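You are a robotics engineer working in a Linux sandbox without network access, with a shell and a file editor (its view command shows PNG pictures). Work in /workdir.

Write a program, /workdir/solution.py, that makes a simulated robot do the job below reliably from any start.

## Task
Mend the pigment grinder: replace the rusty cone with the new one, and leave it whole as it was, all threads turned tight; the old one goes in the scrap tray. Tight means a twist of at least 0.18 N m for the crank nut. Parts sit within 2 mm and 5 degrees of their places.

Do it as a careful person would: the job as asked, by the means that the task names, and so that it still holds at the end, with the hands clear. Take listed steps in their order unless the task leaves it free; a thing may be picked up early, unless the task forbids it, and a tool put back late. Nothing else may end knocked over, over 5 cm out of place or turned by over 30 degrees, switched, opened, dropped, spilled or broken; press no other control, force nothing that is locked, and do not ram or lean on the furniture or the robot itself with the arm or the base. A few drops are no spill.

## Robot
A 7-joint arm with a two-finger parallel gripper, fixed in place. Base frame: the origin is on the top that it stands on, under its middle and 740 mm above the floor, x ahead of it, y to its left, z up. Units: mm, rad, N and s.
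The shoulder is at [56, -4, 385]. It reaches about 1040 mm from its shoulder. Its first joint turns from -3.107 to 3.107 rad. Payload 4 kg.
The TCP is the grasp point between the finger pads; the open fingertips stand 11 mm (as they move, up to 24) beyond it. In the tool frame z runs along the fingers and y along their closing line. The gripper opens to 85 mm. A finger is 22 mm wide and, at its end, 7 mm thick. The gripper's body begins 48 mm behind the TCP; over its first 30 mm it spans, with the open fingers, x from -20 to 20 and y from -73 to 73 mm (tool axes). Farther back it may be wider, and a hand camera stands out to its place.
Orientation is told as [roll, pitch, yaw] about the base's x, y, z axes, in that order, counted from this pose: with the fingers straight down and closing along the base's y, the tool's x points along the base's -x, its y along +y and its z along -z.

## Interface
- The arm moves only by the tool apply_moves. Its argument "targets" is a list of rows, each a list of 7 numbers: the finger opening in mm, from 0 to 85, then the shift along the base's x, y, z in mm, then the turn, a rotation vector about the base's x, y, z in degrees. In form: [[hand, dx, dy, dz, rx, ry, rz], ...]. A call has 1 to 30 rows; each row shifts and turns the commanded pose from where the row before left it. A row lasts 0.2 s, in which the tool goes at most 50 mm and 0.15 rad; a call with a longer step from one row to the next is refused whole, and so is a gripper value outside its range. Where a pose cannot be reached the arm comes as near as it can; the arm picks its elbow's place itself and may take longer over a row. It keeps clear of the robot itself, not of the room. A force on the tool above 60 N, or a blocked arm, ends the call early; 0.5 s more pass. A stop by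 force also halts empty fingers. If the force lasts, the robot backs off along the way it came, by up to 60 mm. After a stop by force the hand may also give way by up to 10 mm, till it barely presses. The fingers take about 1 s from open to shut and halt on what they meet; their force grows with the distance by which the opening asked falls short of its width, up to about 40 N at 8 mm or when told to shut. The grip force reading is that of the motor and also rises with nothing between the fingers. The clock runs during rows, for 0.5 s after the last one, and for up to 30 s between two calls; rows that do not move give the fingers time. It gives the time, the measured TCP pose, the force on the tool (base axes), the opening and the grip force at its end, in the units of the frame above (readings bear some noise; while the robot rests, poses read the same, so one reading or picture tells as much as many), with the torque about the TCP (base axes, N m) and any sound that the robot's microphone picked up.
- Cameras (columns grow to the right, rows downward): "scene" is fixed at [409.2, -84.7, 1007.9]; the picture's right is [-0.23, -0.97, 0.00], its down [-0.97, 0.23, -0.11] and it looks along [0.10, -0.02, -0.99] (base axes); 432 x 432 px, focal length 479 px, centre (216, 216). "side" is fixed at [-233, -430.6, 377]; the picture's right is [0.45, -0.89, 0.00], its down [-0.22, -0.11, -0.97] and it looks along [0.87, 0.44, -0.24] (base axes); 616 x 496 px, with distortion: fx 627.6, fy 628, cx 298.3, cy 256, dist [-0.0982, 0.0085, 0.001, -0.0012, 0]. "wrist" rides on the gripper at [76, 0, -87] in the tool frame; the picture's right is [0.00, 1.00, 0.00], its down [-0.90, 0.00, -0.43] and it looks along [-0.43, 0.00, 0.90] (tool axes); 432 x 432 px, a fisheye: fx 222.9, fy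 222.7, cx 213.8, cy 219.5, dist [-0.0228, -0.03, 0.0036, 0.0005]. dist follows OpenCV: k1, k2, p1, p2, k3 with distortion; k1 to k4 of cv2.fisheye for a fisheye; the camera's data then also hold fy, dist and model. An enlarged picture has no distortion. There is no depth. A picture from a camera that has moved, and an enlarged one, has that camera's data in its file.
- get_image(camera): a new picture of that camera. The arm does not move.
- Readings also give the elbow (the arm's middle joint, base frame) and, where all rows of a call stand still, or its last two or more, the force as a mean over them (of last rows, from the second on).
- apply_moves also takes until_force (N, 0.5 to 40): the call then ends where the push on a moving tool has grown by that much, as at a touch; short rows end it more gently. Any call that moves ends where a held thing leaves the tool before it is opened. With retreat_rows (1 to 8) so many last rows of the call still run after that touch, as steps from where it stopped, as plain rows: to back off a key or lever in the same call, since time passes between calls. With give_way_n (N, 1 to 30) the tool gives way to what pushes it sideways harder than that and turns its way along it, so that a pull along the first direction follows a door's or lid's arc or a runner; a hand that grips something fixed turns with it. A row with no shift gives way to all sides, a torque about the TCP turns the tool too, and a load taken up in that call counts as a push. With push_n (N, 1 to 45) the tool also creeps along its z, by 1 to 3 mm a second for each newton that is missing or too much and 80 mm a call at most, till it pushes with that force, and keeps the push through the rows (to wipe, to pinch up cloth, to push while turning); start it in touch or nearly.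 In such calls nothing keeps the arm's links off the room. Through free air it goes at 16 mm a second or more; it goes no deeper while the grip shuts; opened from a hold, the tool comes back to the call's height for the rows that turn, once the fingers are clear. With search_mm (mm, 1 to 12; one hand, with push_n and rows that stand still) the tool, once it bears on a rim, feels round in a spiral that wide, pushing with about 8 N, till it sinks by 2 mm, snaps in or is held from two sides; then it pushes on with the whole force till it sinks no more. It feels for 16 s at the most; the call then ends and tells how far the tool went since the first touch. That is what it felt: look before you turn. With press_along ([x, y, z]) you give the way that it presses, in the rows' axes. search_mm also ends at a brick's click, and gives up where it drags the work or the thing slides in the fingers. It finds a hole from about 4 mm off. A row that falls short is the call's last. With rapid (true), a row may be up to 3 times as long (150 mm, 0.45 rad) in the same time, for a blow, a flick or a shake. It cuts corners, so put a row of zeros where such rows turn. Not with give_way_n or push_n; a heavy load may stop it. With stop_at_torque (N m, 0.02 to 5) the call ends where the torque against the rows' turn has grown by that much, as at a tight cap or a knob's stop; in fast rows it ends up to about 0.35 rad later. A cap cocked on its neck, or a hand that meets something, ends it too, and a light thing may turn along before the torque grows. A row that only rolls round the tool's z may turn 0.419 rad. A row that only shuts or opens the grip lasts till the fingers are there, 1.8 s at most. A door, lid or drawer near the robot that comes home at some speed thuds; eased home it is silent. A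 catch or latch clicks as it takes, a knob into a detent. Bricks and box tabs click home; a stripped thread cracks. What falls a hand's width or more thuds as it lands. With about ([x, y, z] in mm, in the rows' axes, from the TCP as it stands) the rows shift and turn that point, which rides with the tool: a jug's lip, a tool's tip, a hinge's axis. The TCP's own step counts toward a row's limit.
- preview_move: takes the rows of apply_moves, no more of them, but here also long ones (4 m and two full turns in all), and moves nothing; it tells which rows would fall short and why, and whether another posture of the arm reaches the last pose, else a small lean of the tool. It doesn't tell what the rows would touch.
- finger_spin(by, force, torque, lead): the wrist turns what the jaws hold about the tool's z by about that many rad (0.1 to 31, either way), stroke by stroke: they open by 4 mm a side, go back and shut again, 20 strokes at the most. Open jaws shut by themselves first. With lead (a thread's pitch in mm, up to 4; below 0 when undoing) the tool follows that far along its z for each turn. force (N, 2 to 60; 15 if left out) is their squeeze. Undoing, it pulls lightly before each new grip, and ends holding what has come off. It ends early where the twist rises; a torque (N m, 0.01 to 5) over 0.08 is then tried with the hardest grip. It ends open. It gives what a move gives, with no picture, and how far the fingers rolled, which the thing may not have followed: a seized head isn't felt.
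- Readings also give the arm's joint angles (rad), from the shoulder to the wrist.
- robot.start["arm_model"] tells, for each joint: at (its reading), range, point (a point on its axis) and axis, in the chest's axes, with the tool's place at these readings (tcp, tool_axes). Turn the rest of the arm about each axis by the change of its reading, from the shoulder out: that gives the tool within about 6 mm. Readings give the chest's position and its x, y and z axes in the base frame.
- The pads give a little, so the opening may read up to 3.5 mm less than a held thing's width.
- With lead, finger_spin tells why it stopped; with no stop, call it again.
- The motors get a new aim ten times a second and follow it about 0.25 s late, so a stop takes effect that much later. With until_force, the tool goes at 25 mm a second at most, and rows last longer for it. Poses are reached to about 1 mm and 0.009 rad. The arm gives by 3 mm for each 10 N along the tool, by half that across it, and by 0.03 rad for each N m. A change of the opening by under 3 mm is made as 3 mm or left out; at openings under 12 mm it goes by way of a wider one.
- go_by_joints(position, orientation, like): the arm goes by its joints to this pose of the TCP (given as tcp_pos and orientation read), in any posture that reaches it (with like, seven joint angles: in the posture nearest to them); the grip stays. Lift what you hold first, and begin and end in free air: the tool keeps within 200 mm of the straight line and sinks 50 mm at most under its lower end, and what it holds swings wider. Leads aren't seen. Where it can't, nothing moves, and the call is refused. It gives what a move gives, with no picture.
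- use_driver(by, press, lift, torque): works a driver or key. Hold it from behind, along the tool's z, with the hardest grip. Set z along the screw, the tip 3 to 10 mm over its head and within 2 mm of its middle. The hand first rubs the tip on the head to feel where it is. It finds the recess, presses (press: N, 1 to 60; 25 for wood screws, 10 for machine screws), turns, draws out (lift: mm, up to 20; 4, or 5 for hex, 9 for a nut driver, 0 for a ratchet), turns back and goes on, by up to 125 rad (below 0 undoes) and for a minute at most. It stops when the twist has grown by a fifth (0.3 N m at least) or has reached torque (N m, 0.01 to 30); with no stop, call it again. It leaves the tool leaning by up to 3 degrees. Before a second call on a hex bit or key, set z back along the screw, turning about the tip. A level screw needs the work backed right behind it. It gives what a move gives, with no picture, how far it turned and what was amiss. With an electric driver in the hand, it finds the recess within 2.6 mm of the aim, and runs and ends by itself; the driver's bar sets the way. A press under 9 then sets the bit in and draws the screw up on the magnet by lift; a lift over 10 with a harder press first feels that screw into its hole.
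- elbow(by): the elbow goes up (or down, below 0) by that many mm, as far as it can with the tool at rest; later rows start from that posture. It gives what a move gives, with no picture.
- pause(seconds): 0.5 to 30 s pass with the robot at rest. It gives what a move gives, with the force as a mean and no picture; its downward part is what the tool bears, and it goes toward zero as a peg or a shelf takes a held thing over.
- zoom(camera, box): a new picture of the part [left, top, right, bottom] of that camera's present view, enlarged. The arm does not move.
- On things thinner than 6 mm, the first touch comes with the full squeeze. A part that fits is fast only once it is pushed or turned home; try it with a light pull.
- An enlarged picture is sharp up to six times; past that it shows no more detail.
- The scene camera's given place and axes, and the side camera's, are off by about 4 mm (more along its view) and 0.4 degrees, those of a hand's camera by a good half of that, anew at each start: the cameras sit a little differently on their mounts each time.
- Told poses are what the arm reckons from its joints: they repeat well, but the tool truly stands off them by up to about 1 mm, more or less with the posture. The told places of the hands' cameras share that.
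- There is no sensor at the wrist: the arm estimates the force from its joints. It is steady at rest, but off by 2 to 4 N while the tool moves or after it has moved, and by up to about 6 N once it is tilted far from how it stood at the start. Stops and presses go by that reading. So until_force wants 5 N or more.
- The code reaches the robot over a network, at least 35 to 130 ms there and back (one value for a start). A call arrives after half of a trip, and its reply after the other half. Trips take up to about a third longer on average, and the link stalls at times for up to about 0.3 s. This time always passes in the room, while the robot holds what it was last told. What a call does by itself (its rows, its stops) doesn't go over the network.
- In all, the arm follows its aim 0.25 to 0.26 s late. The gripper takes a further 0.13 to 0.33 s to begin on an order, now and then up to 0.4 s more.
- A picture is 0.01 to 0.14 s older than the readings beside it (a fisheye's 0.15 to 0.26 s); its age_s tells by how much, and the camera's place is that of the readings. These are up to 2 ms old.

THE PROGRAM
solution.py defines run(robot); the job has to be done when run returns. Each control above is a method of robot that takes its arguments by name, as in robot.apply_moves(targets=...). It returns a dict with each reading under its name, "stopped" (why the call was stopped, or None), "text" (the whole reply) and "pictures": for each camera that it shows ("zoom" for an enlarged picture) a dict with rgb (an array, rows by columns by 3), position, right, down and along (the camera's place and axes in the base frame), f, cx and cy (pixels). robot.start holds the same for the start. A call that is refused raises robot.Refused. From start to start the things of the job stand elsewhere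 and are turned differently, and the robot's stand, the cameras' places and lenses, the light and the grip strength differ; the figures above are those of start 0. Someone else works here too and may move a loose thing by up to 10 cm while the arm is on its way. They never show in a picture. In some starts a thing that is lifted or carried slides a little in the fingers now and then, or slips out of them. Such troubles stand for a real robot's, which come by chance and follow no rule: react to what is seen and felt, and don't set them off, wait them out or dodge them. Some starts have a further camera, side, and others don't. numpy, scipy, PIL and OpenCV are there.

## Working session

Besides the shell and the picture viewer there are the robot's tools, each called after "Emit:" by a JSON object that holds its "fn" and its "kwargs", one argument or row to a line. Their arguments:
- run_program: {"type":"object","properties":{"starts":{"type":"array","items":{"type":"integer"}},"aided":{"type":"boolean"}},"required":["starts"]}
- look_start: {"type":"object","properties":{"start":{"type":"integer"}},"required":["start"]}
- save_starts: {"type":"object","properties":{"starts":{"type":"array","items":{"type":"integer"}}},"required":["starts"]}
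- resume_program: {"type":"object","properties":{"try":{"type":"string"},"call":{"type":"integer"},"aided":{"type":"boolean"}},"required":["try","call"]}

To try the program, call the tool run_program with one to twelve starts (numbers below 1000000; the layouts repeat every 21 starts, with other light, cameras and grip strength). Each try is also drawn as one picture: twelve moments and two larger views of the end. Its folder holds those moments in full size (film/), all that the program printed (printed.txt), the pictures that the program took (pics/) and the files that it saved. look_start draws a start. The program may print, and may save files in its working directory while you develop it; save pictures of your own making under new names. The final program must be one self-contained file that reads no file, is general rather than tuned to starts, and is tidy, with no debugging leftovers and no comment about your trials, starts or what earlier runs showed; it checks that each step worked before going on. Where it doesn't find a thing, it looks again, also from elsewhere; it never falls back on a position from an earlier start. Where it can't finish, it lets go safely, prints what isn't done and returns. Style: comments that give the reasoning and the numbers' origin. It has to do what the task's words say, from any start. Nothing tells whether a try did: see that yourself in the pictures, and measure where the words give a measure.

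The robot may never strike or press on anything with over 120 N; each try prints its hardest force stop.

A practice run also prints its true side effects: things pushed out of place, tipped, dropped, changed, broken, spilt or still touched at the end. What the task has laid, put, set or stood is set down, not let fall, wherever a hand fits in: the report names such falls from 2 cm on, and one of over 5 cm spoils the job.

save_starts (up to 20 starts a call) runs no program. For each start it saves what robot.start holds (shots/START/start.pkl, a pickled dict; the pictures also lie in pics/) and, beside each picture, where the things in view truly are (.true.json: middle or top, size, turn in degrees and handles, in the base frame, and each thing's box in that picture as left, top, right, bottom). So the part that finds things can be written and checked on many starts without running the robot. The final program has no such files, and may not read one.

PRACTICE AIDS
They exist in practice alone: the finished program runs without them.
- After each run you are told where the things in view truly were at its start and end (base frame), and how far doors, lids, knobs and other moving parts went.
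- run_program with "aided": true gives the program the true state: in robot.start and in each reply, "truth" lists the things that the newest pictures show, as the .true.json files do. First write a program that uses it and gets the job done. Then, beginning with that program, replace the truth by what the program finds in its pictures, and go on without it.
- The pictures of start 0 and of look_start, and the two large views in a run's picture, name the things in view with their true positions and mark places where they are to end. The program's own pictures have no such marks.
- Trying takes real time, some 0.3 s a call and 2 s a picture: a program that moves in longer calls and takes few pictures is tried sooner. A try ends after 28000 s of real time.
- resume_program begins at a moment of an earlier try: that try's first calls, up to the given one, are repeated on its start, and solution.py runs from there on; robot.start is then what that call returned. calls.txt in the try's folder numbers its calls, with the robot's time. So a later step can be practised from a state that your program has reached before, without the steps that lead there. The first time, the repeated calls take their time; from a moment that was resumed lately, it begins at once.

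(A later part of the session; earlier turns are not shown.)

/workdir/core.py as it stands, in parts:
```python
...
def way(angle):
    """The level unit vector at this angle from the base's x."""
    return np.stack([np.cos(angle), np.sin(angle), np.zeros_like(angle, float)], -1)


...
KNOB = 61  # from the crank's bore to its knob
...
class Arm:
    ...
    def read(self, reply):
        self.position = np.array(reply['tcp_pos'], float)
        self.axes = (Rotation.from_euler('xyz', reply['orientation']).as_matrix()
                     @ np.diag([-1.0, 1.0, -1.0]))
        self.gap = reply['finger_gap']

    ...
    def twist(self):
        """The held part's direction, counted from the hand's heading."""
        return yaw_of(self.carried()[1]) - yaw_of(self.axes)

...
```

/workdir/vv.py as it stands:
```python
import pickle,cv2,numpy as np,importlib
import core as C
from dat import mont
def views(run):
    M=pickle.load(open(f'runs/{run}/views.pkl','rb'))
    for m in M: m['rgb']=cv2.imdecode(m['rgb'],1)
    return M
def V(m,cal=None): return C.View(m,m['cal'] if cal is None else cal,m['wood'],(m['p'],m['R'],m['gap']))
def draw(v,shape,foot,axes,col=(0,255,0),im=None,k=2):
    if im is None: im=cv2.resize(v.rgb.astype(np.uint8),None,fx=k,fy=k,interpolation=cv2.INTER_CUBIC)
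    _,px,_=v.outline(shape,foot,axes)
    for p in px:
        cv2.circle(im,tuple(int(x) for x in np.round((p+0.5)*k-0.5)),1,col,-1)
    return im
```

```bash
cd /workdir && sed -n 860,1280p core.py
```

```text
            for place in red_bases(View(picture), arm.pivot, 800):
                if 200 < arm.radius(place) < 760:
                    yield place
            aside = way(np.clip(arm.azimuth(arm.aim) + 0.9, -2.5, 2.5))  # the arm may hide it
            self.travel(arm.pivot + aside * 300 + UP * SURVEY_HEIGHT, arm.aim_axes)
        for azimuth in np.arange(-1.6, 2.5, 0.8):
            yield arm.pivot + way(azimuth) * 480

    def find_grinder(self, guesses):
        for guess in guesses:
            self.arm.wood = None
            wide = self.look_down(guess, 400)
            self.arm.wood = wide.wood
            for place in red_bases(wide, guess, 330):
                self.spindle = place
                if self.sight_grinder(self.look_down(place + 70 * UP, 90), 28):
                    return
        raise Failure('the grinder is nowhere to be seen')

    def stack_shape(self):
        """The rims on the spindle's axis that show from above as the stack now stands."""
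        shown = [part for part in self.stack[-1:] + [self.cover] if part in self.stack]
        shape = [shifted(part.round, UP * part.level) for part in dict.fromkeys(shown)]
        if self.nut not in self.stack:
            shape.append(SPINDLE_TIP)
        if self.hopper not in self.stack:
            shape.append(RECESS)
        return np.vstack(shape)

    def sight_grinder(self, view, half=8):
        """Measure the spindle's place anew. Tells whether the grinder is about where it was."""
        shape = self.stack_shape()
        foot = locate(view, shape, self.spindle, UPRIGHT, half)
        if view.match(shape, foot, UPRIGHT, 0.4)[0] < GOOD_MATCH - 0.15:  # parts hide each other
            return False
        if self.nut not in self.stack:  # the parts have play on it; its own tip has none
            tip = locate(view, SPINDLE_TIP, foot, UPRIGHT, 0.8)
            if view.match(SPINDLE_TIP, tip, UPRIGHT)[0] > GOOD_MATCH:
                foot = tip
        self.spindle = foot
        for part in self.stack:
            part.foot, part.lost = foot + UP * part.level, False
        return True

    def sight_base(self, view, yaws):
        axes = best_yaw(view, BASE, self.spindle, yaws)
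        return refine([view], BASE, self.spindle, axes, yaw=0.03)[1]

    def calibrate(self):
        """The camera sits some mm off its told place, and a bore forgives under 2 mm. Seen from
        several sides and heights, the nut has to stay in one place at its known height."""
        arm, shape = self.arm, self.stack_shape()
        heading, sightings = arm.azimuth(self.spindle), []
        spread = np.array([2, 2, 4, 0.004, 0.004, 0.004, 10, 10, 0.6])  # camera, then grinder

        def misses(unknown):
            values, rows = unknown * spread, [unknown]
            for view, seen in sightings:
                view.correct(values[:6])
                miss = view.local(top + values[6:]) - seen
                depth = miss @ seen / length(seen)
                # 0.4 mm across the line of sight, from the arm; along it, from the rims' size.
                rows.append((miss - depth * seen / length(seen)) / 0.4)
                rows.append([depth / (0.7 * (length(seen) / 150) ** 2)])
            return np.concatenate(rows)

        stations = (0, 250, 0), (70, 190, 0), (0, 175, 0), (0, 175, 2), (0, 175, -2)
        for back, height, swing in stations:
            top = self.spindle + UP * (self.nut.seat + self.nut.top)
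            place = self.spindle - way(heading) * back + UP * height
            arm.move(place, tool_axes(heading + swing), settle=True)
            view = arm.look(top - 20 * UP, 48)
            feet = [best_place(view, shape, self.spindle + UP * lift, UPRIGHT, 8)
                    for lift in range(-6, 7, 3)]
            foot = feet[view.match(shape, feet, UPRIGHT).argmax()]
            foot, _ = refine([view], shape, foot, UPRIGHT, lift=4)
            if view.match(shape, foot, UPRIGHT)[0] < GOOD_MATCH - 0.1:
                raise Mishap("the nut can't be made out")
            sightings.append((view, view.local(foot + UP * top[2])))
            values = least_squares(misses, np.zeros(9), loss='soft_l1').x * spread
            arm.correction, self.spindle = values[:6], (top + values[6:]) * FLAT
        for part in self.stack:
            part.foot = self.spindle + UP * part.seat

    def search_places(self, first):
        """Middles of pictures that cover the bench within reach, from this point outwards."""
        yield first
        cells = self.bench.cells[::5, ::5].reshape(-1, 3)
        cells = cells[(self.bench.inset(cells) > 15) & (self.arm.radius(cells) < 800)]
        cells = cells[abs(cells - first).max(1) > 110]
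        while len(cells):
            nearest = cells[length(cells - first).argmin()]
            place = cells[length(cells - nearest) < 150].mean(0)
            yield place
            cells = cells[(abs(cells - place).max(1) > 110) & (length(cells - nearest) > 30)]

    def find_tray(self):
        for place in self.search_places(self.spindle if self.tray is None else self.tray):
            self.tray = blue_tray(self.look_down(place, 260), place, 250)
            if self.tray is not None:
                return
        raise Failure('the scrap tray is nowhere to be seen')

    def lose(self, part):
        part.lost = True
        if part in self.stack:
            self.stack.remove(part)

    def find_on_spindle(self, part):
        """What falls over the spindle mostly slides down it, though not always all the way."""
        arm = self.arm
        self.travel(self.spindle + UP * 220, tool_axes(arm.azimuth(self.spindle)))
        view = arm.look(self.spindle + 110 * UP, 85)
        feet = self.spindle + np.arange(part.seat, SPINDLE_TOP + 1)[:, None] * UP
        part.foot, part.axes = feet[view.match(part.round, feet, UPRIGHT, 1.0).argmax()], UPRIGHT
        if part.lever is not None:
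            part.axes = best_yaw(view, part.lever, part.foot, np.arange(0, 2 * np.pi, 0.03))
        # Rust on the red base and black round the spindle have faint rims.
        seen = measure(self.close_views(part), part) > GOOD_MATCH - 0.15
        if not seen or length((part.foot - self.spindle) * FLAT) > 8:
            return False
        part.level = part.seat if part.foot[2] < part.seat + 3 else part.foot[2]
        part.lost = False
        self.stack.append(part)
        return True

    def find(self, part):
        """Look for a part where it was last, then all over the bench."""
        arm = self.arm
        if arm.held:  # standing it up was cut short
            self.clear_away()
        first = arm.aim * FLAT if part.foot is None else part.foot * FLAT
        by_grinder = part.foot is not None and length(first - self.spindle) < 100
        if by_grinder and self.find_on_spindle(part):
            return
        for height in (SURVEY_HEIGHT, SURVEY_HEIGHT + 40):
            searched = []
            for place in self.search_places(first):
                view = self.look_down(place, 150, height)
                searched.append((view, place))
                if self.seek_standing(part, view, place):
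                    return
            for view, place in searched:
                self.seek_fallen(part, view, place)
        raise Failure(f'the {part.name} is nowhere to be seen in a way that it can be taken')

    def is_unclaimed(self, feet, part):
        """Whether these places lie on the bench and aren't those of another part."""
        others = [other.foot for other in self.parts if other is not part and not other.lost]
        gaps = [length(feet - foot) - 20 for foot in others] + [self.bench.inset(feet) + 5]
        return np.min(gaps, 0) > 0

    def seek_standing(self, part, view, place):
        """Whether the picture shows the part upright. Upside down it looks much the same, so both
        poses are fitted to the same close pictures."""
        poses = [part] + overturned_poses(part)
        found = [entry for pose in poses for entry in candidates(view, pose, place + 3 * UP, 135)
                 if self.is_unclaimed(entry[1], part)]
        while found:
            _, foot, axes = max(found, key=lambda entry: entry[0])
            found = [entry for entry in found if length(entry[1] - foot) > 20]
            for pose in poses:
                pose.foot, pose.axes = foot, axes
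            views = self.close_views(part)
            scores = [measure(views, pose) for pose in poses]
            if max(scores) > max(GOOD_MATCH, scores[0] + 0.06):  # the right one leads by over 0.1
                self.stand_up(part, poses[1])
            if scores[0] > GOOD_MATCH:
                part.lost = False
                return True
        return False

    def seek_fallen(self, part, view, place):
        feet = grid(place, 135, 2.5).reshape(-1, 3)
        fallen = find_fallen(view, part, feet[self.is_unclaimed(feet, part)])
        if fallen:  # the leaflet shows the parts too, so the closer look stays above its height
            view = self.look_down(fallen.middle(), 70)
            fallen = find_fallen(view, part, grid(fallen.foot, 12, 1.0).reshape(-1, 3))
        if fallen:
            self.stand_up(part, fallen)

    def close_views(self, part):
        """Two pictures from either side, with the hand kept back from the leaflet."""
        arm, views = self.arm, []
        places = grid(part.foot, 70, 10).reshape(-1, 3)
        merit = np.minimum(self.bench.inset(places), 110) - 0.5 * length(places - part.foot)
        middle = places[merit.argmax()]
        axes = tool_axes(arm.azimuth(middle), arm.lean(middle))
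        for side in (-35, 35):
            place = middle - axes[:, 2] * 130 + axes[:, 1] * side
            if length((place - self.spindle) * FLAT) < 170:
                place[2] = max(place[2], TRAVEL_HEIGHT)
            if views:
                arm.move(place, settle=True)
            else:
                self.travel(place, axes)
            views.append(arm.look(part.middle(), part.extent() + 8))
        return views

    def sight(self, part, half=8):
        """Measure anew a part that is in view. Tells whether it is about where it was."""
        view = self.arm.look(part.middle(), part.extent() + half / 2)
        foot, axes = best_place(view, part.round, part.foot, part.axes, half), part.axes
        if part.lever is None:
            foot, axes = refine([view], part.shape, foot, axes)
        else:
            axes = best_yaw(view, part.lever, foot, yaw_of(axes) + np.arange(-0.4, 0.4, 0.02))
            foot, axes = refine([view], part.shape, foot, axes, yaw=0.05)
        if view.match(part.shape, foot, axes, 0.3)[0] < GOOD_MATCH - 0.2:  # black on black is faint
            return False
        part.foot, part.axes = foot, axes
        return True

    def sight_held(self):
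        """Measure how the part sits in the hand: it may have slid or turned on the way."""
        arm, part = self.arm, self.arm.held
        part.foot, part.axes = arm.carried()
        view = arm.look(part.middle(), part.extent() + 4)
        yaw = 0.05 * (part.lever is not None)
        foot = best_place(view, part.shape, part.foot, part.axes, 8)
        foot, axes = refine([view], part.shape, foot, part.axes, 0, 0.02, yaw)
        moved = length(foot - part.foot) > 1.2
        if moved or view.match(part.shape, foot, axes, 0.3)[0] < GOOD_MATCH:
            feet = [best_place(view, part.round, part.foot - UP * drop, part.axes, 8)
                    for drop in range(-12, 13, 3)]
            foot = feet[view.match(part.round, feet, part.axes, 0.4).argmax()]
            # Between flat pads it can turn only about their closing line.
            tilts = np.arange(-0.6, 0.6, 0.02)[:, None] * arm.axes[:, 1]
            foot, axes = best_tilt([view], part, foot, part.axes, tilts)
            for _ in range(2):
                foot, axes = refine([view], part.shape, foot, axes, 5, 0.1, yaw)
        if view.match(part.shape, foot, axes, 0.3)[0] > GOOD_MATCH - 0.05:
            part.foot, part.axes = foot, axes
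            arm.hold(part)

    # ----- room for the hand

    def gap_to_things(self, points, ignore):
        """Level distance to the nearest thing known to stand on the bench."""
        discs = [(self.spindle, 72), (self.tray, 76)]
        if ignore is not self.new and self.board is not None:
            discs.append((self.board, 70))  # it is 80 mm square, and under or beside the cone
        if self.hopper in self.stack and ignore is not self.hopper:
            discs += [(spot, 45) for spot in self.kept_free]
        for part in self.parts:
            if part is not ignore and part not in self.stack and not part.lost:
                discs.append((part.foot, part.radius))
                if part.lever is not None:
                    discs += [(part.foot + part.axes[:, 0] * x, 12) for x in (KNOB / 2, KNOB)]
        return np.min([length((points - at) * FLAT) - radius for at, radius in discs], 0)

    def room(self, part, feet, heading, opening):
        """The least gap that the open hand keeps to anything, round this part at these places."""
        ahead, side = way(heading), way(heading + np.pi / 2)
        tall = [(self.spindle, 34)]
        if self.crank in self.stack:
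            tall.append((self.spindle + self.crank.axes[:, 0] * KNOB, 12))
        # Discs that cover the gripper's body and the camera; only tall things reach up to them.
        upper = [(feet + ahead * x + side * y, size)
                 for x, y, size in ((0, 0, 62), (0, 50, 28), (0, -50, 28), (75, 0, 45))]
        gaps = [length((disc - at) * FLAT) - size - radius
                for disc, size in upper for at, radius in tall]
        # The leaflet leans back from its foot, which leaves more room at their height.
        gaps += [self.bench.inset(disc) + 55 - size for disc, size in upper]
        for finger in feet + side * (opening / 2 + 4), feet - side * (opening / 2 + 4):
            gaps += [self.gap_to_things(finger, part) - 12, self.bench.clearance(finger) - 10]
        return np.min(gaps, 0)

    def places_for(self, part):
        """Feet on bare bench that the arm can bring this part to."""
        arm, bench = self.arm, self.bench
        feet = bench.cells[::2, ::2].reshape(-1, 3)
        feet = feet[(bench.clearance(feet) > part.radius) & (arm.radius(feet) > WRIST_REACH[0] + 15)
                    & (arm.radius(feet) < WRIST_REACH[1] - 15)]
        # The way there must not lead over the leaflet.
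        between = self.spindle + np.linspace(0.3, 1, 8)[:, None, None] * (feet - self.spindle)
        feet = feet[bench.inset(between).min(0) > part.radius]
        for spot in self.bad_spots:
            feet = feet[length((feet - spot) * FLAT) > 45]
        if not len(feet):
            raise Failure(f'there is no room on the bench for the {part.name}')
        return feet

    def free_spot(self, part):
        """The foot and heading at which to lay a part: roomy first, then near the grinder."""
        arm, bench, feet = self.arm, self.bench, self.places_for(part)
        heading = arm.azimuth(feet)
        gaps = [self.room(part, feet, heading, part.opening)]
        for along in (0,) if part.lever is None else (0, KNOB / 2, KNOB):
            at = feet + way(heading + arm.twist()) * along
            gaps += [bench.clearance(at) - part.radius, self.gap_to_things(at, part) - part.radius]
        gaps = np.min(gaps, 0)
        if gaps.max() < 3:
            raise Failure(f'there is no room on the bench for the {part.name}')
        best = (np.minimum(gaps, 30) - 0.03 * length(feet - self.spindle)).argmax()
        return feet[best], heading[best]

    def gap_in_air(self, points, ignore):
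        """How far these points keep from the spindle, from the low things and from the leaflet."""
        heights = points[..., 2]
        low = np.minimum(self.gap_to_things(points, ignore), self.bench.clearance(points))
        return np.min([np.maximum(length((points - self.spindle) * FLAT) - 28, heights - 135),
                       np.maximum(low, heights - self.hopper.top),
                       self.bench.inset(points) + 0.36 * heights], 0)  # it leans back 96 in 265

    def leaning_spot(self, part, stance):
        """The foot at which the hand has room to lean like this, and its axes turned to suit."""
        arm, feet = self.arm, self.places_for(part)
        # Balls (x, y, z from the pads' ends, radius) for the fingers, knuckles, camera and body.
        reach = part.opening / 2 + part.push + 4
        hand = np.array([(0, reach, 0, 12), (0, -reach, 0, 12), (0, 50, -70, 24), (0, -50, -70, 24),
                         (76, 0, -105, 35), *((0, 0, -z, 46) for z in (120, 190, 260))])
        stances, room = turn(np.arange(0, 2 * np.pi, 0.2)[:, None] * UP) @ stance, []
        for axes in stances:
            balls = feet + (hand[:, :3] @ axes.T + UP * part.pinch)[:, None]
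            hull = (part.hull[::12] - UP * part.pinch) @ (axes @ arm.grasp[1]).T * FLAT
            wrist = feet - axes[:, 2] * (WRIST + PAD_END)
            swing = abs(wrap(yaw_of(axes) - arm.azimuth(feet)))  # the lean adds to the last joint's
            room.append(np.min([*self.gap_in_air(balls, part) - hand[:, 3:],
                                *self.gap_in_air(feet + hull[:, None], part) - 5,
                                100 * (1.8 - swing),
                                self.bench.inset(wrist) - 70,  # with the forearm's end
                                arm.radius(wrist) - WRIST_REACH[0],
                                WRIST_REACH[1] - arm.radius(wrist)], 0))
        if np.max(room) < -15:  # the discs round the things on the bench are that generous
            raise Failure(f'there is no room on the bench to stand the {part.name} up')
        merit = np.minimum(room, 25) - 0.02 * length(feet - self.spindle)
        stance, foot = np.unravel_index(merit.argmax(), merit.shape)
        return feet[foot], stances[stance]

    def approach(self, part):
        """The tool's axes and opening for taking a part: along its axis, turned to where there is
        room, and with the fingers less wide where there is little."""
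        arm = self.arm
        azimuth = arm.azimuth(part.foot)
        tilt = arm.lean(part.foot, tilt_of(part.axes[:, 2]))
        if part.lever is not None:  # the fingers go on either side of the crank's arm
            swings = wrap(yaw_of(part.axes) - azimuth + np.array([0, np.pi]))
        elif part in self.stack or length(tilt - tilt_of(part.axes[:, 2])) > 0.03:
            swings = np.zeros(1)  # flat pads allow a lean only about their closing line
        else:
            swings = np.arange(-2.5, 2.6, 0.25)
        for opening in part.opening, part.width + 9:
            gaps = np.minimum(self.room(part, part.foot, azimuth + swings, opening), 15)
            if part in self.stack or gaps.max() > 0:
                break
        best = (gaps * (part not in self.stack) - 2 * abs(swings)).argmax()
        return tool_axes(azimuth + swings[best], tilt), opening

    # ----- handling

    def pick(self, part):
        """Take a part, looking again at each stage of the way down: it may have been moved."""
        arm = self.arm
        if arm.held is part:
            return
        if part.lost:
            self.find(part)
        if part in self.stack:
            self.hover_over_grinder()
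        axes, opening = self.approach(part)
        arm.opening = opening

        def grip_point():
            return part.foot + part.axes[:, 2] * part.pinch - axes[:, 2] * PAD_END

        clear = part.top - part.pinch + 5  # from here up the fingertips are over the part
        for stage, lift in enumerate((clear + 35, clear + 6, 0)):
            was = part.foot
            place = grip_point() - axes[:, 2] * lift
            if stage == 0:
                self.travel(place, axes)
                arrived = True
            else:
                arrived = arm.move(place, step=5, settle=True, until_force=12)
            seen = self.sight(part)
            if not seen or (stage and length(part.foot - was) > 3) or not arrived:
                if not seen:
                    self.lose(part)
                arm.move(arm.aim - axes[:, 2] * 30)
                raise Mishap(f"the {part.name} isn't where it was" if arrived else
                             f"the hand can't get at the {part.name}")
        self.grip(part)
        self.take_up(part)

    def grip(self, part):
        arm, opening = self.arm, self.arm.opening
        arm.fingers(max(part.width - 12, 0))  # 8 mm short of the width gives the full squeeze
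        if abs(arm.gap - part.width + 1) > 3:
            arm.fingers(opening)
            self.lose(part)
            raise Mishap(f"the fingers didn't close on the {part.name}")

    def take_up(self, part):
        """Measure the gripped part while its height is still known, and lift it clear."""
        arm = self.arm
        self.sight(part, 3)
        arm.hold(part)
        if part in self.stack:
            self.stack.remove(part)
        self.rise()

    def hover_over_grinder(self):
        """Measure the spindle's place from close by, in the posture that will work on it."""
        arm = self.arm
        heading = arm.azimuth(self.spindle)
        height = TRAVEL_HEIGHT + (arm.held.top if arm.held else 0)
        self.travel(self.spindle - way(heading) * 40 + UP * height, tool_axes(heading))
        if not self.sight_grinder(arm.look(self.spindle + 105 * UP, 55)):
            self.follow_grinder()

    def follow_grinder(self):
        """Find the grinder anew. If it has been turned, the parts' directions turn with it."""
        self.find_grinder([self.spindle] + list(self.search_places(self.spindle)))
        view = self.look_down(self.spindle + 30 * UP, 100, 260)
        axes = self.sight_base(view, yaw_of(self.base_axes) + np.arange(-0.78, 0.78, 0.02))
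        change = axes @ self.base_axes.T
        if abs(yaw_of(change)) > 0.05:  # less is the error of measuring
            self.base_axes = axes
            for part in self.parts:
                part.home += yaw_of(change)
```

```bash
cd /workdir && sed -n 1280,1665p core.py; cat tail.py x_lay.py mkr.sh x_rec.py
```

```text
                part.home += yaw_of(change)
                part.axes = change @ part.axes if part in self.stack else part.axes
        raise Mishap("the grinder isn't where it was")

    def upright_axes(self, heading):
        """The tool's axes at about this heading with which the held part is upright."""
        axes = tool_axes(heading)
        return turn(-tilt_of(axes @ self.arm.grasp[1][:, 2])) @ axes

    def lower(self, foot):
        """Lower the held part till it bears, and tell how far above this place that is."""
        arm = self.arm
        for force in (TOUCH, TOUCH + 3):  # the first stop may be no more than a wrong reading
            touched = not arm.carry(foot - 7 * UP, step=2.5, until_force=force)
            above = arm.carried()[0][2] - foot[2]
            if above < 1.5:
                break
        if touched and above > 3:  # it may have slid down in the fingers
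            self.sight_held()
        return arm.carried()[0][2] - foot[2] if touched else -np.inf

    def release(self):
        arm, part = self.arm, self.arm.held
        part.foot, part.axes = arm.carried()
        arm.held = None
        arm.fingers(part.opening)
        arm.move(arm.aim - arm.aim_axes[:, 2] * 50, settle=True)

    def set_down(self, foot, axes):
        """Set the held part down on a level surface and check that it stands there."""
        arm, part = self.arm, self.arm.held
        self.rise()
        arm.carry(foot * FLAT + UP * CARRY_HEIGHT, axes)
        arm.carry(foot + 40 * UP, settle=True)
        self.sight_held()
        arm.carry(foot + 6 * UP, step=5, until_force=TOUCH)
        if abs(self.lower(foot)) > 4:
            self.bad_spots.append(foot)
            raise Mishap(f"the {part.name} didn't come to bear where it should")
        self.release()
        part.foot, part.axes = part.foot * FLAT + UP * foot[2], turn(UP * yaw_of(part.axes))
        part.lost = not self.sight(part)

    # ----- standing a part up

    def stand_up(self, part, pose):
        """Bring a part from this pose to a better one, in which it has to be found anew."""
        try:
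            if isinstance(pose, Fallen):
                self.take_fallen(pose)
            else:
                self.pick(pose)
            if pose.roll.any() or pose.push:
                if length(pose.roll) > LEAN:
                    self.grip_leaning(pose)
                self.roll_over(pose)
            else:  # the crank may have been propped up; on free bench it can be pushed over
                self.lay_on_back(pose)
        finally:
            part.foot = pose.foot
        if not pose.roll.any() and not pose.push:
            self.seek_fallen(part, self.look_down(pose.middle(), 150), pose.foot)
        raise Mishap(f'the {part.name} had fallen over')

    def lay_on_back(self, crank):
        """Hub and knob both bear when its arm rises by 0.24."""
        foot, heading = self.free_spot(crank)
        slope = turn(-0.24 * way(heading + self.arm.twist() + np.pi / 2))
        self.set_down(foot + 2 * UP, slope @ self.upright_axes(heading))

    def take_fallen(self, part):
        arm = self.arm
        axes, arm.opening = self.approach(part)
        place = part.foot + UP * part.pinch - axes[:, 2] * PAD_END
        self.travel(place - axes[:, 2] * TRAVEL_HEIGHT, axes)
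        # It may lie close to something, so the whole way down ends at a touch.
        arm.move(place, step=5, settle=True, until_force=12)
        if length(arm.position - place) > 6:
            arm.move(arm.aim - axes[:, 2] * 30)
            raise Mishap(f"the hand can't get at the {part.name}")
        self.grip(part)
        arm.hold(part)
        if part.name == 'hopper':  # it could be stood on either end
            top = arm.axes[:, 0] * (1 if self.faces_chamfer(part.middle()) else -1)
            part.roll *= np.sign(top @ part.axes[:, 0])
        self.rise()

    def faces_chamfer(self, middle):
        """Whether the lying hopper turns its top to the camera: only that is chamfered inside."""
        axes = self.arm.axes @ turn([0, np.pi / 2, 0])
        end = middle + axes[:, 2] * self.hopper.top / 2
        view = self.arm.look(end, 38)
        scores = []
        for inner in [rim(0, 25), rim(-1, 24)], [rim(0, 24)]:
            shape = np.vstack([rim(0, 27), rim(-1, 28, NEAR), *inner])
            pose = refine([view], shape, best_place(view, shape, end, axes, 4), axes, 2, 0.03)
            scores.append(view.match(shape, *pose)[0])
        return scores[0] > scores[1]

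    def lean_over(self, foot, axes):
        """The hand leans and rights itself high up. Low down the wrist is nearly straight, so the
        arm would swing its elbow out instead. It goes gently: a round knob is a poor hold."""
        arm, level = self.arm, tool_axes(yaw_of(axes))
        self.rise()
        arm.move(foot + UP * arm.aim[2], level, step=20)
        for height, stance in (LEAN_HEIGHT, level), (LEAN_HEIGHT, axes), (75, axes):
            arm.move(foot + UP * height - stance[:, 2] * PAD_END, stance, step=20)

    def straighten(self):
        self.rise(LEAN_HEIGHT)
        self.arm.move(self.arm.aim, tool_axes(yaw_of(self.arm.aim_axes)))

    def grip_leaning(self, part):
        """A roll longer than the hand can lean starts from a lean the other way, camera up."""
        arm = self.arm
        foot, axes = self.leaning_spot(part, tool_axes(0, [0, LEAN - length(part.roll), 0]))
        heading = yaw_of(axes)  # the part's x has to point against it
        turned = 0 if part.lever is None else np.pi - arm.twist()
        arm.carry(foot + UP * CARRY_HEIGHT, self.upright_axes(heading + turned))
        arm.carry(foot + 40 * UP)
        arm.carry(foot + 6 * UP, step=5, until_force=TOUCH)
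        self.lower(foot)
        self.release()
        part.foot, part.axes = foot, turn(UP * (heading + np.pi))
        self.lean_over(foot, axes)
        # The lower half of the pads bears, which keeps the fingers' corners off the bench.
        place = foot + UP * (part.pinch + 7) - axes @ [-3, 0, PAD_END - 4]
        arm.move(place, step=4, settle=True, until_force=12)
        try:
            if length(arm.position - place) > 6:
                self.bad_spots.append(foot)
                raise Mishap(f"the leaning hand can't get at the {part.name}")
            self.grip(part)
            arm.hold(part)
        finally:
            self.straighten()

    def roll_over(self, part):
        """Take a part to free bench, turn it past its balance and let it settle."""
        arm = self.arm
        part.foot, leaning = self.leaning_spot(part, turn(part.roll) @ arm.grasp[1].T)
        self.lean_over(part.foot, leaning)
        at, axes = arm.carried()
        lowest = at[2] + (part.hull @ axes[2]).min()
        arm.move(arm.aim - UP * (lowest - 1), step=4, until_force=TOUCH)
        arm.held = None
        arm.fingers(part.opening)
        arm.move(arm.aim + arm.aim_axes[:, 1] * part.push, step=4, until_force=12)
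        arm.move(arm.aim - arm.aim_axes[:, 2] * 50)
        self.straighten()

    # ----- taking apart and putting together

    def park(self, part):
        if part is self.nut and part in self.stack:
            self.unscrew()
        self.pick(part)
        foot, heading = self.free_spot(part)
        self.set_down(foot, self.upright_axes(heading))

    def scrap(self):
        arm = self.arm
        self.pick(self.rusty)
        view = self.look_down(self.tray - way(arm.azimuth(self.tray)) * 10, 170, 230)
        tray = blue_tray(view, self.tray, 160)
        if tray is None:
            self.find_tray()
        else:
            self.tray = tray
        floor = self.tray + 4 * UP
        self.set_down(floor, tool_axes(arm.azimuth(floor), arm.lean(floor)))
        if not self.rusty.lost:
            view = arm.look(self.rusty.middle(), 60)
            if within(view.colours(self.rusty.foot + rim(0, 27)[:, :3]), BLUE).mean() > 0.4:
                return
        raise Mishap("the rusty cone isn't in the tray")

    def bring_over_spindle(self, heading=None):
        """Hold the part upright 5 mm over the spindle: at this heading, or as it used to point."""
        arm = self.arm

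        def axes():
            return self.upright_axes(arm.held.home - arm.twist() if heading is None else heading)

        self.rise()
        arm.carry(self.spindle + UP * CARRY_HEIGHT, axes(), settle=True)
        # The part hides the tip from here, but enough shows to tell that the grinder has stayed.
        view = arm.look(self.spindle + 40 * UP, 90)
        shape = np.vstack([BASE, self.stack_shape()])
        if length(best_place(view, shape, self.spindle, self.base_axes, 15) - self.spindle) > 3:
            self.follow_grinder()
        self.sight_held()
        arm.carry(self.spindle + UP * (SPINDLE_TOP + 10), axes(), step=8)
        arm.carry(self.spindle + UP * (SPINDLE_TOP + 5), settle=True)

    def line_up_hopper(self):
        """The recess forgives 1.5 mm and has no lead-in. In one picture, and at nearly one height,
        its rim and the hopper's edge can be lined up free of the camera's and the arm's errors."""
        arm = self.arm
        edge = rim(1, 28, NEAR, 96)
        mouth = np.vstack([rim(RECESS_TOP, radius, NEAR, 96) for radius in (29.5, 33.2)])
        arm.carry(self.spindle + UP * (RECESS_TOP + 4), step=5, settle=True, until_force=10)
        for _ in range(5):  # the joints stick, so a move ends up to 1 mm off
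            view = arm.look(self.spindle + UP * (RECESS_TOP + 10), 44)
            here = locate(view, edge, *arm.carried(), 1.6)
            miss = (locate(view, mouth, self.spindle, UPRIGHT, 1.6) - here) * FLAT
            if length(miss) < 0.7:
                break
            arm.move(arm.aim + miss * 0.8, settle=True)

    def push_past(self, height):
        """Lower the held part to this height; if it bears on a rim, feel round for the way in."""
        arm = self.arm
        arm.move(arm.aim + UP * (height - arm.carried()[0][2]), step=2, until_force=TOUCH)
        if arm.carried()[0][2] > height + 1.5:
            still = [(arm.aim, arm.aim_axes)] * 3
            arm.follow(still, push_n=10, search_mm=4, press_along=[0, 0, -1])
        if arm.carried()[0][2] > height + 2:
            self.sight_held()  # the search may have gone in with the part slid down in the fingers
        if arm.carried()[0][2] > height + 2:
            raise Mishap(f"the {arm.held.name} won't go on")

    def fit(self, part):
        arm = self.arm
        if part.lost:
            self.find(part)
        self.hover_over_grinder()
        self.pick(part)
        # Only the crank's direction shows, and the new cone never had one.
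        self.bring_over_spindle(None if part is self.crank else arm.azimuth(self.spindle))
        if part is self.hopper:  # it clears the spindle and the cone
            self.line_up_hopper()
            self.push_past(part.seat + 2)
        else:
            self.push_past(SPINDLE_TOP - 7)
        foot = arm.carried()[0] * FLAT + UP * part.seat
        if arm.carried()[0][2] > part.seat + 8:
            arm.carry(foot + 6 * UP, step=5, until_force=12)
        if abs(self.lower(foot)) > 3:
            raise Mishap(f"the {part.name} doesn't reach its seat")
        self.release()
        self.stack.append(part)
        part.level = part.seat
        part.foot, part.axes = self.spindle + UP * part.seat, turn(UP * yaw_of(part.axes))
        if not self.sight(part) or length((part.foot - self.spindle) * FLAT) > 2.5:
            self.lose(part)
            raise Mishap(f"the {part.name} doesn't sit in its place")
        turned = abs(wrap(yaw_of(part.axes) - part.home))
        if part is self.crank and turned > 0.045:  # half of the 5 degrees allowed
            raise Mishap('the crank points another way than it did')

    # ----- the thread

    def turn_nut(self, sense):
        """One stroke, with the wrist wound up for it first: 1 undoes and -1 screws down."""
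        arm, nut = self.arm, self.nut
        arm.fingers(nut.width + 8)
        heading = arm.azimuth(self.spindle)
        wound = wrap(yaw_of(arm.aim_axes) - heading)
        arm.move(self.spindle + UP * (nut.level + nut.pinch + PAD_END), tool_axes(heading + wound))
        if abs(sense * STROKE / 2 + wound) > 0.01:
            arm.roll(-sense * STROKE / 2 - wound, self.spindle)
        arm.fingers(nut.width - 12)
        if abs(arm.gap - nut.width + 1) > 3:
            arm.fingers(nut.opening)
            raise Mishap("the fingers didn't close on the nut")
        arm.roll(sense * STROKE, self.spindle, sense * RISE)
        nut.level = np.clip(nut.level + sense * RISE, nut.seat, NUT_FREE)

    def nut_is_loose(self):
        """Pull by 3 mm. A thread that holds bends the arm by that much with under 10 N."""
        arm = self.arm
        start, before = arm.aim, arm.position[2]
        arm.move(start + 3 * UP)
        loose = arm.position[2] - before > 1.6
        if not loose:
            arm.move(start)
        return loose

    def reach_for_nut(self, sense):
        arm, nut = self.arm, self.nut
        arm.opening = nut.opening
        heading = arm.azimuth(self.spindle) - sense * STROKE / 2
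        self.travel(self.spindle + UP * 180, tool_axes(heading))
        was = self.spindle
        if not self.sight_grinder(arm.look(self.spindle + 120 * UP, 50)):
            self.follow_grinder()
        if length(self.spindle - was) < 1.5:  # the place from five sides beats that from one
            self.spindle = was
        arm.move(self.spindle + UP * (nut.level + nut.pinch + PAD_END), step=5, until_force=12)

    def unscrew(self):
        arm, nut = self.arm, self.nut
        self.reach_for_nut(1)
        for _ in range(16):  # the thread is 8 mm long, which takes ten
            self.turn_nut(1)
            if nut.level > NUT_FREE - 2 and self.nut_is_loose():
                nut.foot = arm.position - UP * (nut.pinch + PAD_END)
                return self.take_up(nut)
        arm.fingers(nut.opening)
        raise Failure("the nut won't come off")

    def start_thread(self):
        arm, nut = self.arm, self.nut
        self.hover_over_grinder()
        self.pick(nut)
        self.bring_over_spindle(arm.azimuth(self.spindle) + STROKE / 2)
        arm.move(arm.aim - 13 * UP, step=1.5, until_force=6)
        if arm.carried()[0][2] > NUT_FREE + 2.5:  # it may have slid down in the fingers
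            self.sight_held()
        # A push alone may make the thread catch, so a nut is given up only if it is loose.
        if abs(arm.carried()[0][2] - NUT_FREE) > 3 and self.nut_is_loose():
            raise Mishap("the nut doesn't sit on the spindle's tip")
        arm.move(arm.aim * FLAT + UP * (arm.position[2] - 1.5))  # 5 N
        arm.roll(-STROKE, arm.carried()[0], -RISE)
        arm.move(arm.position + UP)
        if self.nut_is_loose():
            raise Mishap("the nut's thread didn't catch")
        arm.held, nut.level = None, NUT_FREE - RISE / 2
        self.stack.append(nut)

    def screw_on(self):
        arm, nut = self.arm, self.nut
        if nut.lost:
            self.find(nut)
        if nut in self.stack and nut.level < NUT_FREE:
            self.reach_for_nut(-1)
        else:
            self.start_thread()
        while nut.level > nut.seat + RISE:
            self.turn_nut(-1)
        # One stop may be a wrong reading, so it has to come twice more on the spot. Weak
        # fingers slip before the full torque, and get a smaller margin.
        stops = 0
        for torque in [TIGHT] * 6 + [0.8 * TIGHT] * 6:
            turned, stopped = arm.tighten(2 * np.pi, PITCH, torque)
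            stops = stopped * (stops + 1 if turned < 0.4 else 1)
            if stops == 3:
                break
        else:
            raise Failure("the nut doesn't get tight")
        nut.level = nut.seat
        arm.fingers(nut.opening)
        self.rise()
        self.inspect()

    def inspect(self):
        """A nut that is tight but stands high has caught askew, and has to come off again."""
        nut = self.nut
        nut.foot, nut.axes = self.spindle + UP * nut.seat, UPRIGHT
        if measure(self.close_views(nut), nut) < GOOD_MATCH - 0.15:
            raise Mishap("the nut can't be made out")
        if nut.foot[2] > nut.seat + 3:
            nut.level = min(nut.foot[2], NUT_FREE)
            self.unscrew()
            raise Mishap("the nut got tight before it was down")

    def clear_away(self):
        """Leave nothing in the hand, and the hand well clear of the work."""
        part = self.arm.held
        try:
            if part is not None:
                foot, heading = self.free_spot(part)
                self.set_down(foot, self.upright_axes(heading))
        except (Mishap, Failure):
            if self.arm.held:
                self.lower(self.arm.carried()[0] * FLAT)
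                self.release()
        if self.arm.opening < 30:
            self.arm.fingers(50)
        self.rise(280)


def run(robot):
    job = Job(robot)
    steps = job.steps()
    try:
        while steps:
            job.attempt(steps[0][1])
            steps.pop(0)
    except (Failure, robot.Refused) as reason:
        print(f'Stopped: {reason}. Not done: {"; ".join(name for name, _ in steps)}.')
    try:
        job.attempt(job.clear_away)
    except (Failure, robot.Refused) as reason:
        print(f"The hand couldn't be taken clear: {reason}.")


# ======================================================================= DEV HARNESS
import pickle as _pk, sys as _sys, traceback as _tb, time as _time
_LOG=[]; _META=[]; _T={}; _S={'depth':0,'job':None,'clock':0,'last':{}}
_N={'rusty cone':'rusty cone','new cone':'new cone','hopper':'grinder hopper','cover':'hopper cover','crank':'grinder crank','nut':'crank nut'}
def _f(x):
    if isinstance(x,np.ndarray):
        if x.shape==(3,3): return 'R(%.1f,%.1f,y%.1f)'%(*np.degrees(tilt_of(x[:,2]*np.sign(x[2,2]))[:2]),np.degrees(yaw_of(x)))
        return '['+' '.join('%.1f'%v for v in x.ravel()[:9])+']'
    if isinstance(x,(list,tuple)): return '('+' '.join(_f(v) for v in x[:9])+')'
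    if isinstance(x,Part): return x.name
    if isinstance(x,(float,np.floating)): return '%.2f'%x
    if isinstance(x,View): return 'v%d'%getattr(x,'n',-1)
    return str(x)[:160]
def _log(*a): _LOG.append('%5.0f '%_S['clock']+' '*_S['depth']+' '.join(_f(x) for x in a))
def _true(p):
    t=_T.get(_N[p.name])
    if not t: return None
    c=np.array(t['centre']); c[2]=t['foot_top_z'][0] if t['tilt']<8 else c[2]-p.top/2
    if p.name=='crank': c-=29.3*way(np.radians(t['yaw']))
    return c
def _err(p):
    c=_true(p)
    if c is None or p.foot is None: return ''
    t=_T[_N[p.name]]; return 'err'+_f(p.foot-c)+' ttilt %s tyaw %s'%(t['tilt'],t['yaw'])
class _Robot:
    def __init__(s,r): s._r=r; s.start=r.start; s.Refused=r.Refused; s._n=0; s._note(r.start)
    def _note(s,rep):
        _S['clock']=rep.get('clock',_S['clock']) or _S['clock']
        for t in rep.get('truth',[]):
            o=_T.get(t['name']); _T[t['name']]=t; j=_S['job']; held=j and j.arm.held and _N[j.arm.held.name]
            if o and 'centre' in t and t['name']!=held and not (j and j.arm.gap<29 and t['name']=='crank nut') and t['name'] in list(_N.values())+['pigment grinder','spares board','letter r block','scrap tray','grinder leaflet'] and length(np.subtract(o['centre'],t['centre']))>2.5 and not (t['name']=='crank nut' and length(np.subtract(o['centre'],t['centre']))<4):
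                _log('!! MOVED',t['name'],o['centre'],o.get('yaw'),'->',t['centre'],t.get('yaw'),t.get('tilt'))
        extra=[l for l in rep['text'].split('\n') if l.strip() and not l.startswith(('clock','tcp_pos','orientation','force','mean force','wrist_t','finger_gap','grip_f','joint','elbow','chest')) and 'changed by as much' not in l]
        return extra
    def __getattr__(s,name):
        def call(**k):
            rep=getattr(s._r,name)(**k); s._n+=1; _S['q']=rep.get('joint angles'); extra=s._note(rep)
            if name=='zoom': _S['pic']=rep['pictures']['zoom']
            elif name=='pause': _log('.pause',rep['wrist_torque'][2],rep['force'])
            else:
                o={a:b for a,b in k.items() if a!='targets'}
                if o or [e for e in extra if 'stops so far' not in e] or VERBOSE: _log('.c%d'%s._n,len(k.get('targets',[])),' '.join(f'{a[:7]}={b}' for a,b in o.items()),rep['tcp_pos'],'F',rep['force'],'tz',rep['wrist_torque'][2],'gap',rep['finger_gap'],' | '.join(e[:110] for e in extra if 'stops so far' not in e).replace('; the commanded pose is now the measured one',''))
            return rep
        return call
VERBOSE=False
def _wrap(cls,name,after=None,before=False):
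    fn=getattr(cls,name)
    def w(self,*a,**k):
        if before: _log('>',name,*a,'q',_S.get('q') and [_S['q'][i] for i in (2,4,5,6)]); _S['depth']+=1
        try: r=fn(self,*a,**k)
        except (Mishap,Failure) as e:
            if not getattr(e,'told',0): e.told=1; _log('!! '+type(e).__name__,e)
            raise
        finally:
            if before: _S['depth']-=1
        if after: _log(name,*after(self,a,r))
        return r
    setattr(cls,name,w)
_look=Arm.look
def _look2(self,point,radius):
    v=_look(self,point,radius); v.n=len(_META); j=_S['job']; fr=_sys._getframe(1); tag=[]
    while fr and len(tag)<2:
        if fr.f_code.co_name not in ('w','look_down','<listcomp>'): tag.append(fr.f_code.co_name)
        fr=fr.f_back
    pic=_S['pic']
    _META.append(dict(pic,rgb=cv2.imencode('.png',pic['rgb'])[1],tag='.'.join(tag),p=self.position,R=self.axes,gap=self.gap,truth=dict(_T),held=self.held and self.held.name,cal=self.correction,wood=v.wood,point=point,
        parts={p.name:(p.foot,p.axes) for p in j.parts},spindle=j.spindle,stack=[p.name for p in j.stack],clock=_S['clock']))
    _S['view']=v; return v
Arm.look=_look2
def _sc(p): return _S['view'],_S['view'].match(p.shape,p.foot,p.axes,0.3)[0]
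def _gerr(j): return 'err'+_f((j.spindle-_T['pigment grinder']['centre'])*FLAT) if 'pigment grinder' in _T else ''
for _n in ('survey','park','scrap','fit','screw_on','unscrew','start_thread','find','find_tray','find_grinder','clear_away','find_on_spindle','follow_grinder','line_up_hopper','roll_over','take_fallen','grip_leaning','lay_on_back','stand_up'): _wrap(Job,_n,before=True)
_wrap(Job,'sight',lambda j,a,r:(a[0],r,*_sc(a[0]),a[0].foot,a[0].axes,_err(a[0])))
_ms=measure
def measure(views,part):
    r=_ms(views,part); _log('measure',type(part).__name__[:4],part,views[0],r,part.foot,part.axes,_err(part)); return r
_wrap(Job,'sight_held',lambda j,a,r:(j.arm.held,*_sc(j.arm.held),'grasp',j.arm.grasp[0],j.arm.held.axes,_err(j.arm.held)))
_wrap(Job,'sight_grinder',lambda j,a,r:(r,a[0],a[0].match(j.stack_shape(),j.spindle,UPRIGHT,0.4)[0],a[0].match(SPINDLE_TIP,j.spindle,UPRIGHT)[0],j.spindle,_gerr(j)))
_wrap(Job,'sight_base',lambda j,a,r:(r,_T.get('pigment grinder',{}).get('yaw')))
_wrap(Job,'calibrate',lambda j,a,r:(_S.setdefault('first',[_T.get(n,{}).get('yaw') for n in ('crank nut','grinder crank','pigment grinder')]),j.arm.correction[:3],np.degrees(j.arm.correction[3:])*10,j.spindle,_gerr(j)))
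_wrap(Job,'free_spot',lambda j,a,r:(a[0],r))
_wrap(Job,'leaning_spot',lambda j,a,r:(r,np.degrees(wrap(yaw_of(r[1])-j.arm.azimuth(r[0])))))
_wrap(Job,'straighten',lambda j,a,r:('q',_S['q']))
_wrap(Job,'lean_over',lambda j,a,r:('q',_S['q']))
_wrap(Job,'faces_chamfer',lambda j,a,r:(r,_S['view'],a[0]))
_wrap(Job,'lower',lambda j,a,r:(r,))
_wrap(Job,'nut_is_loose',lambda j,a,r:(r,j.arm.position,_T.get('crank nut',{}).get('foot_top_z')))
_wrap(Arm,'hold',lambda s,a,r:(a[0],s.grasp[0],'gap',s.gap))
_wrap(Arm,'tighten',lambda s,a,r:(r,[(_T.get(n,{}).get('foot_top_z',[0])[0],_T.get(n,{}).get('yaw')) for n in ('crank nut','grinder crank','pigment grinder')],_S.get('first')))
_fc=find_fallen
def find_fallen(view,part,feet):
    p=_fc(view,part,feet); sc=p and view.match(p.shape,p.foot,p.axes,0.3)[0]; _log('fallen ',view,sc,p and (p.foot,p.axes,p.roll,p.pinch),[_T[_N[part.name]][k] for k in('centre','tilt')] if _N[part.name] in _T else ''); return p
_init=Job.__init__
def _init2(self,robot): _init(self,robot); _S['job']=self
Job.__init__=_init2
_run=run
def run(robot):
    t=_time.process_time()
    try: _run(_Robot(robot))
    except Exception: _LOG.append(_tb.format_exc()); print(_LOG[-1][-200:])
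    finally:
        j=_S['job']; _log('END cpu',_time.process_time()-t,'tray',j.tray,'crank angle',np.degrees(j.crank.home),{n:(_T[n]['centre'],_T[n]['yaw'],_T[n]['tilt']) for n in ('pigment grinder','grinder crank') if n in _T})
        open('log.txt','w').write('\n'.join(_LOG)+'\n'); _pk.dump(_META,open('views.pkl','wb'))
        print('mishaps:',[l.split('!!')[1][8:50] for l in _LOG if '!! Mis' in l or 'MOVED grinder leaflet' in l][:6], 'leant' in ''.join(_LOG))
# ---- state for resuming
import zlib as _z, base64 as _b64
def _dump(j):
    d={k:v for k,v in j.__dict__.items() if k in('spindle','base_axes','tray','bad_spots','kept_free','board')}
    d['stack']=[p.name for p in j.stack]; d['parts']={p.name:{k:getattr(p,k) for k in('foot','axes','level','home','lost')} for p in j.parts}
    d['arm']={k:v for k,v in j.arm.__dict__.items() if k not in('robot','held','lens')}; d['held']=j.arm.held and j.arm.held.name
    d['lens']={k:(v if k!='rgb' else np.zeros((v.shape[0],1),np.uint8)) for k,v in j.arm.lens.items()}
    d['bench']=j.bench and (j.bench.cells[170,170],j.bench.to_edge.round().astype(np.int16),np.minimum(j.bench.to_thing,120).round().astype(np.int16))
    return d
def _load(robot,text):
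    d=_pk.loads(_z.decompress(_b64.b64decode(text))); j=Job.__new__(Job); j.robot=robot; j.arm=a=Arm.__new__(Arm); a.robot=robot
    a.__dict__.update(d['arm']); a.lens=d['lens']; a.read(robot.start)
    if length(a.aim-a.position)>5: a.aim,a.aim_axes=a.position,a.axes
    j.parts=make_parts(); j.rusty,j.new,j.hopper,j.cover,j.crank,j.nut=j.parts; by={p.name:p for p in j.parts}
    for n,s in d['parts'].items(): by[n].__dict__.update(s)
    a.held=by.get(d['held']); j.stack=[by[n] for n in d['stack']]
    for k in('spindle','base_axes','tray','bad_spots','kept_free'): setattr(j,k,d.get(k,[]))
    j.bench=None; j.board=d.get('board',j.new.foot if j.new not in j.stack else None)
    if d['bench']:
        j.bench=b=Bench.__new__(Bench); b.cells=grid(d['bench'][0],510,Bench.STEP); b.to_edge,b.to_thing=(x.astype(float) for x in d['bench'][1:])
    _S['job']=j; return j
_att=Job.attempt
def _att2(self,step):
    _S['k']=_S.get('k',-1)+1
    try: open('state_%d_call%d.txt'%(_S['k'],self.robot._n),'wb').write(_b64.b64encode(_z.compress(_pk.dumps(_dump(self)))))
    except Exception as e: _log('no state',e)
    return _att(self,step)
Job.attempt=_att2
import copy as _copy
def _run(robot):
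    j=Job(robot); a=j.arm; out=[]; steps=j.steps()
    def tt(p): t=_T[_N[p.name]]; return 't%d'%t['tilt']
    def note(p,foot): p.foot=foot; j.lose(p); j.look_down(foot,200); _log('LAID',_T[_N[p.name]])
    def tumble(p,T):
        j.attempt(lambda: j.pick(p))
        q=_copy.copy(p); q.hull=np.vstack([p.round[:,:3],rim(0,p.radius-5)[:,:3]]); q.push=0; q.roll=np.array([0,-T,0.]); q.opening=p.width+14
        if p is j.cover: q.width=56; q.opening=70; q.pinch=4
        if p is j.nut: q.pinch=6
        if p is j.hopper: q.pinch=15
        if 'cone' in p.name: q.pinch=22
        q.foot,q.axes=a.carried()[0],turn(UP*yaw_of(a.axes)); p.lost=True; w=q.width; q.width=p.width; a.hold(q)
        if T>LEAN:
            g=j.grip
            def grip(x): q.width=w; a.opening=q.opening; g(x)
            j.grip=grip
            try: j.grip_leaning(q)
            finally: del j.grip
        j.roll_over(q); note(p,q.foot)
    def invert(p):
        view=j.look_down(p.foot,150); f=find_fallen(view,p,grid(p.foot,60,2.5).reshape(-1,3))
        f=find_fallen(j.look_down(f.middle(),70),p,grid(f.foot,12,1.0).reshape(-1,3))
        j.take_fallen(f)
        if length(f.roll)>LEAN:
            f.axes=a.carried()[1]@turn(UP*np.pi); f.hull=f.hull*[-1,-1,1]; f.foot=a.carried()[0]; a.hold(f); j.grip_leaning(f)
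        else: f.roll=-f.roll
        j.roll_over(f); note(p,f.foot)
    def test(p,T,inv=False):
        try:
            tumble(p,T)
            if inv: invert(p)
            out.append('| %s %s'%(p.name[:3],tt(p)))
        except (Mishap,Failure,AttributeError) as e: out.append('| nolay %s'%e); p.lost=True; p.foot=a.position*FLAT
        j.attempt(lambda: j.find(p)); out.append('-> '+tt(p))
    try:
        for k,(name,step) in enumerate(steps[:7]):
            if k==2:
                if 'f' in TESTS: test(j.nut,0.85)
                if 's' in TESTS: test(j.nut,1.57)
                if 'n' in TESTS: test(j.nut,1.57,True)
            if k==4 and 'c' in TESTS: test(j.cover,1.85)
            if k==5 and 'h' in TESTS: test(j.hopper,1.57,True)
            if k==6 and 'k' in TESTS: test(j.new,1.5)
            j.attempt(step)
    except Failure as e: out.append('FAIL %s'%e)
    print(' '.join(out))
    j.attempt(j.clear_away)
TESTS='fsnchk'
#!/bin/bash
case $1 in
 nut) python mkx.py 046_start76 10 x_rec.py; echo "PART='nut'; AT=(278,631); PLACES={}; FROM=10; TO=11" >> solution.py;;
 cover) python mkx.py 046_start83 8 x_rec.py; echo "PART='cover'; AT=(491,-28); PLACES={'crank':((727,-184),-16),'nut':((542,-181),0)}; FROM=8; TO=9" >> solution.py;;
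 crank) python mkx.py 046_start80 2 x_rec.py; echo "PART='crank'; AT=(640,-60); PLACES={}; FROM=2; TO=3" >> solution.py;;
esac
def _run(robot):
    j=_load(robot,STATE); a=j.arm; a.held=None; a.opening=a.gap
    for n,(xy,yaw) in PLACES.items():
        q=getattr(j,n); q.foot=np.array([*xy,0.]); q.axes=turn(UP*np.radians(yaw))
        if n=='crank': q.foot-=29.3*q.axes[:,0]
    p=getattr(j,PART); j.lose(p); p.foot=np.array([*AT,0.])
    try:
        for name,step in j.steps()[FROM:TO]: j.attempt(step); print('done',name)
    except Failure as e: print('FAIL',e)
    j.attempt(j.clear_away)
```

```bash
cd /workdir && python - <<'E'
s=open('core.py').read()
old="""        for along in (0,) if part.lever is None else (0, KNOB / 2, KNOB):
            at = feet + way(heading + arm.twist()) * along
            gaps +="""
new="""        ahead = 0 if part.lever is None else way(heading + arm.twist())
        for at in feet, feet + ahead * KNOB / 2, feet + ahead * KNOB:
            gaps +="""
assert old in s
open('core.py','w').write(s.replace(old,new))
E
cat core.py tail.py x_lay.py > solution.py; python -c "import ast;ast.parse(open('solution.py').read())"; cat smoke.py
```

```text
# offline shape check of the planning code
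from vv import *
M=views('012_start10'); 
class A(C.Arm):
    def __init__(s): s.pivot=np.array([60.,0,0]); s.held=None
    def twist(s): return 0.0
j=C.Job.__new__(C.Job); j.arm=A(); j.parts=C.make_parts(); j.rusty,j.new,j.hopper,j.cover,j.crank,j.nut=j.parts
m=M[22]; j.spindle=m['spindle']; j.tray=np.array([470,553.,0]); j.board=None; j.bad_spots=[]; j.kept_free=[]
j.bench=C.Bench([V(M[k]) for k in (8,9,10)],j.spindle); j.stack=[j.rusty,j.hopper,j.cover,j.crank]
for p in j.parts: p.foot,p.axes=m['parts'][p.name]; p.lost=False
if __name__=='__main__':
    for p in j.parts: a,o=j.approach(p); print(p.name,round(np.degrees(C.yaw_of(a))),o,np.round(j.free_spot(p)[0]))
```

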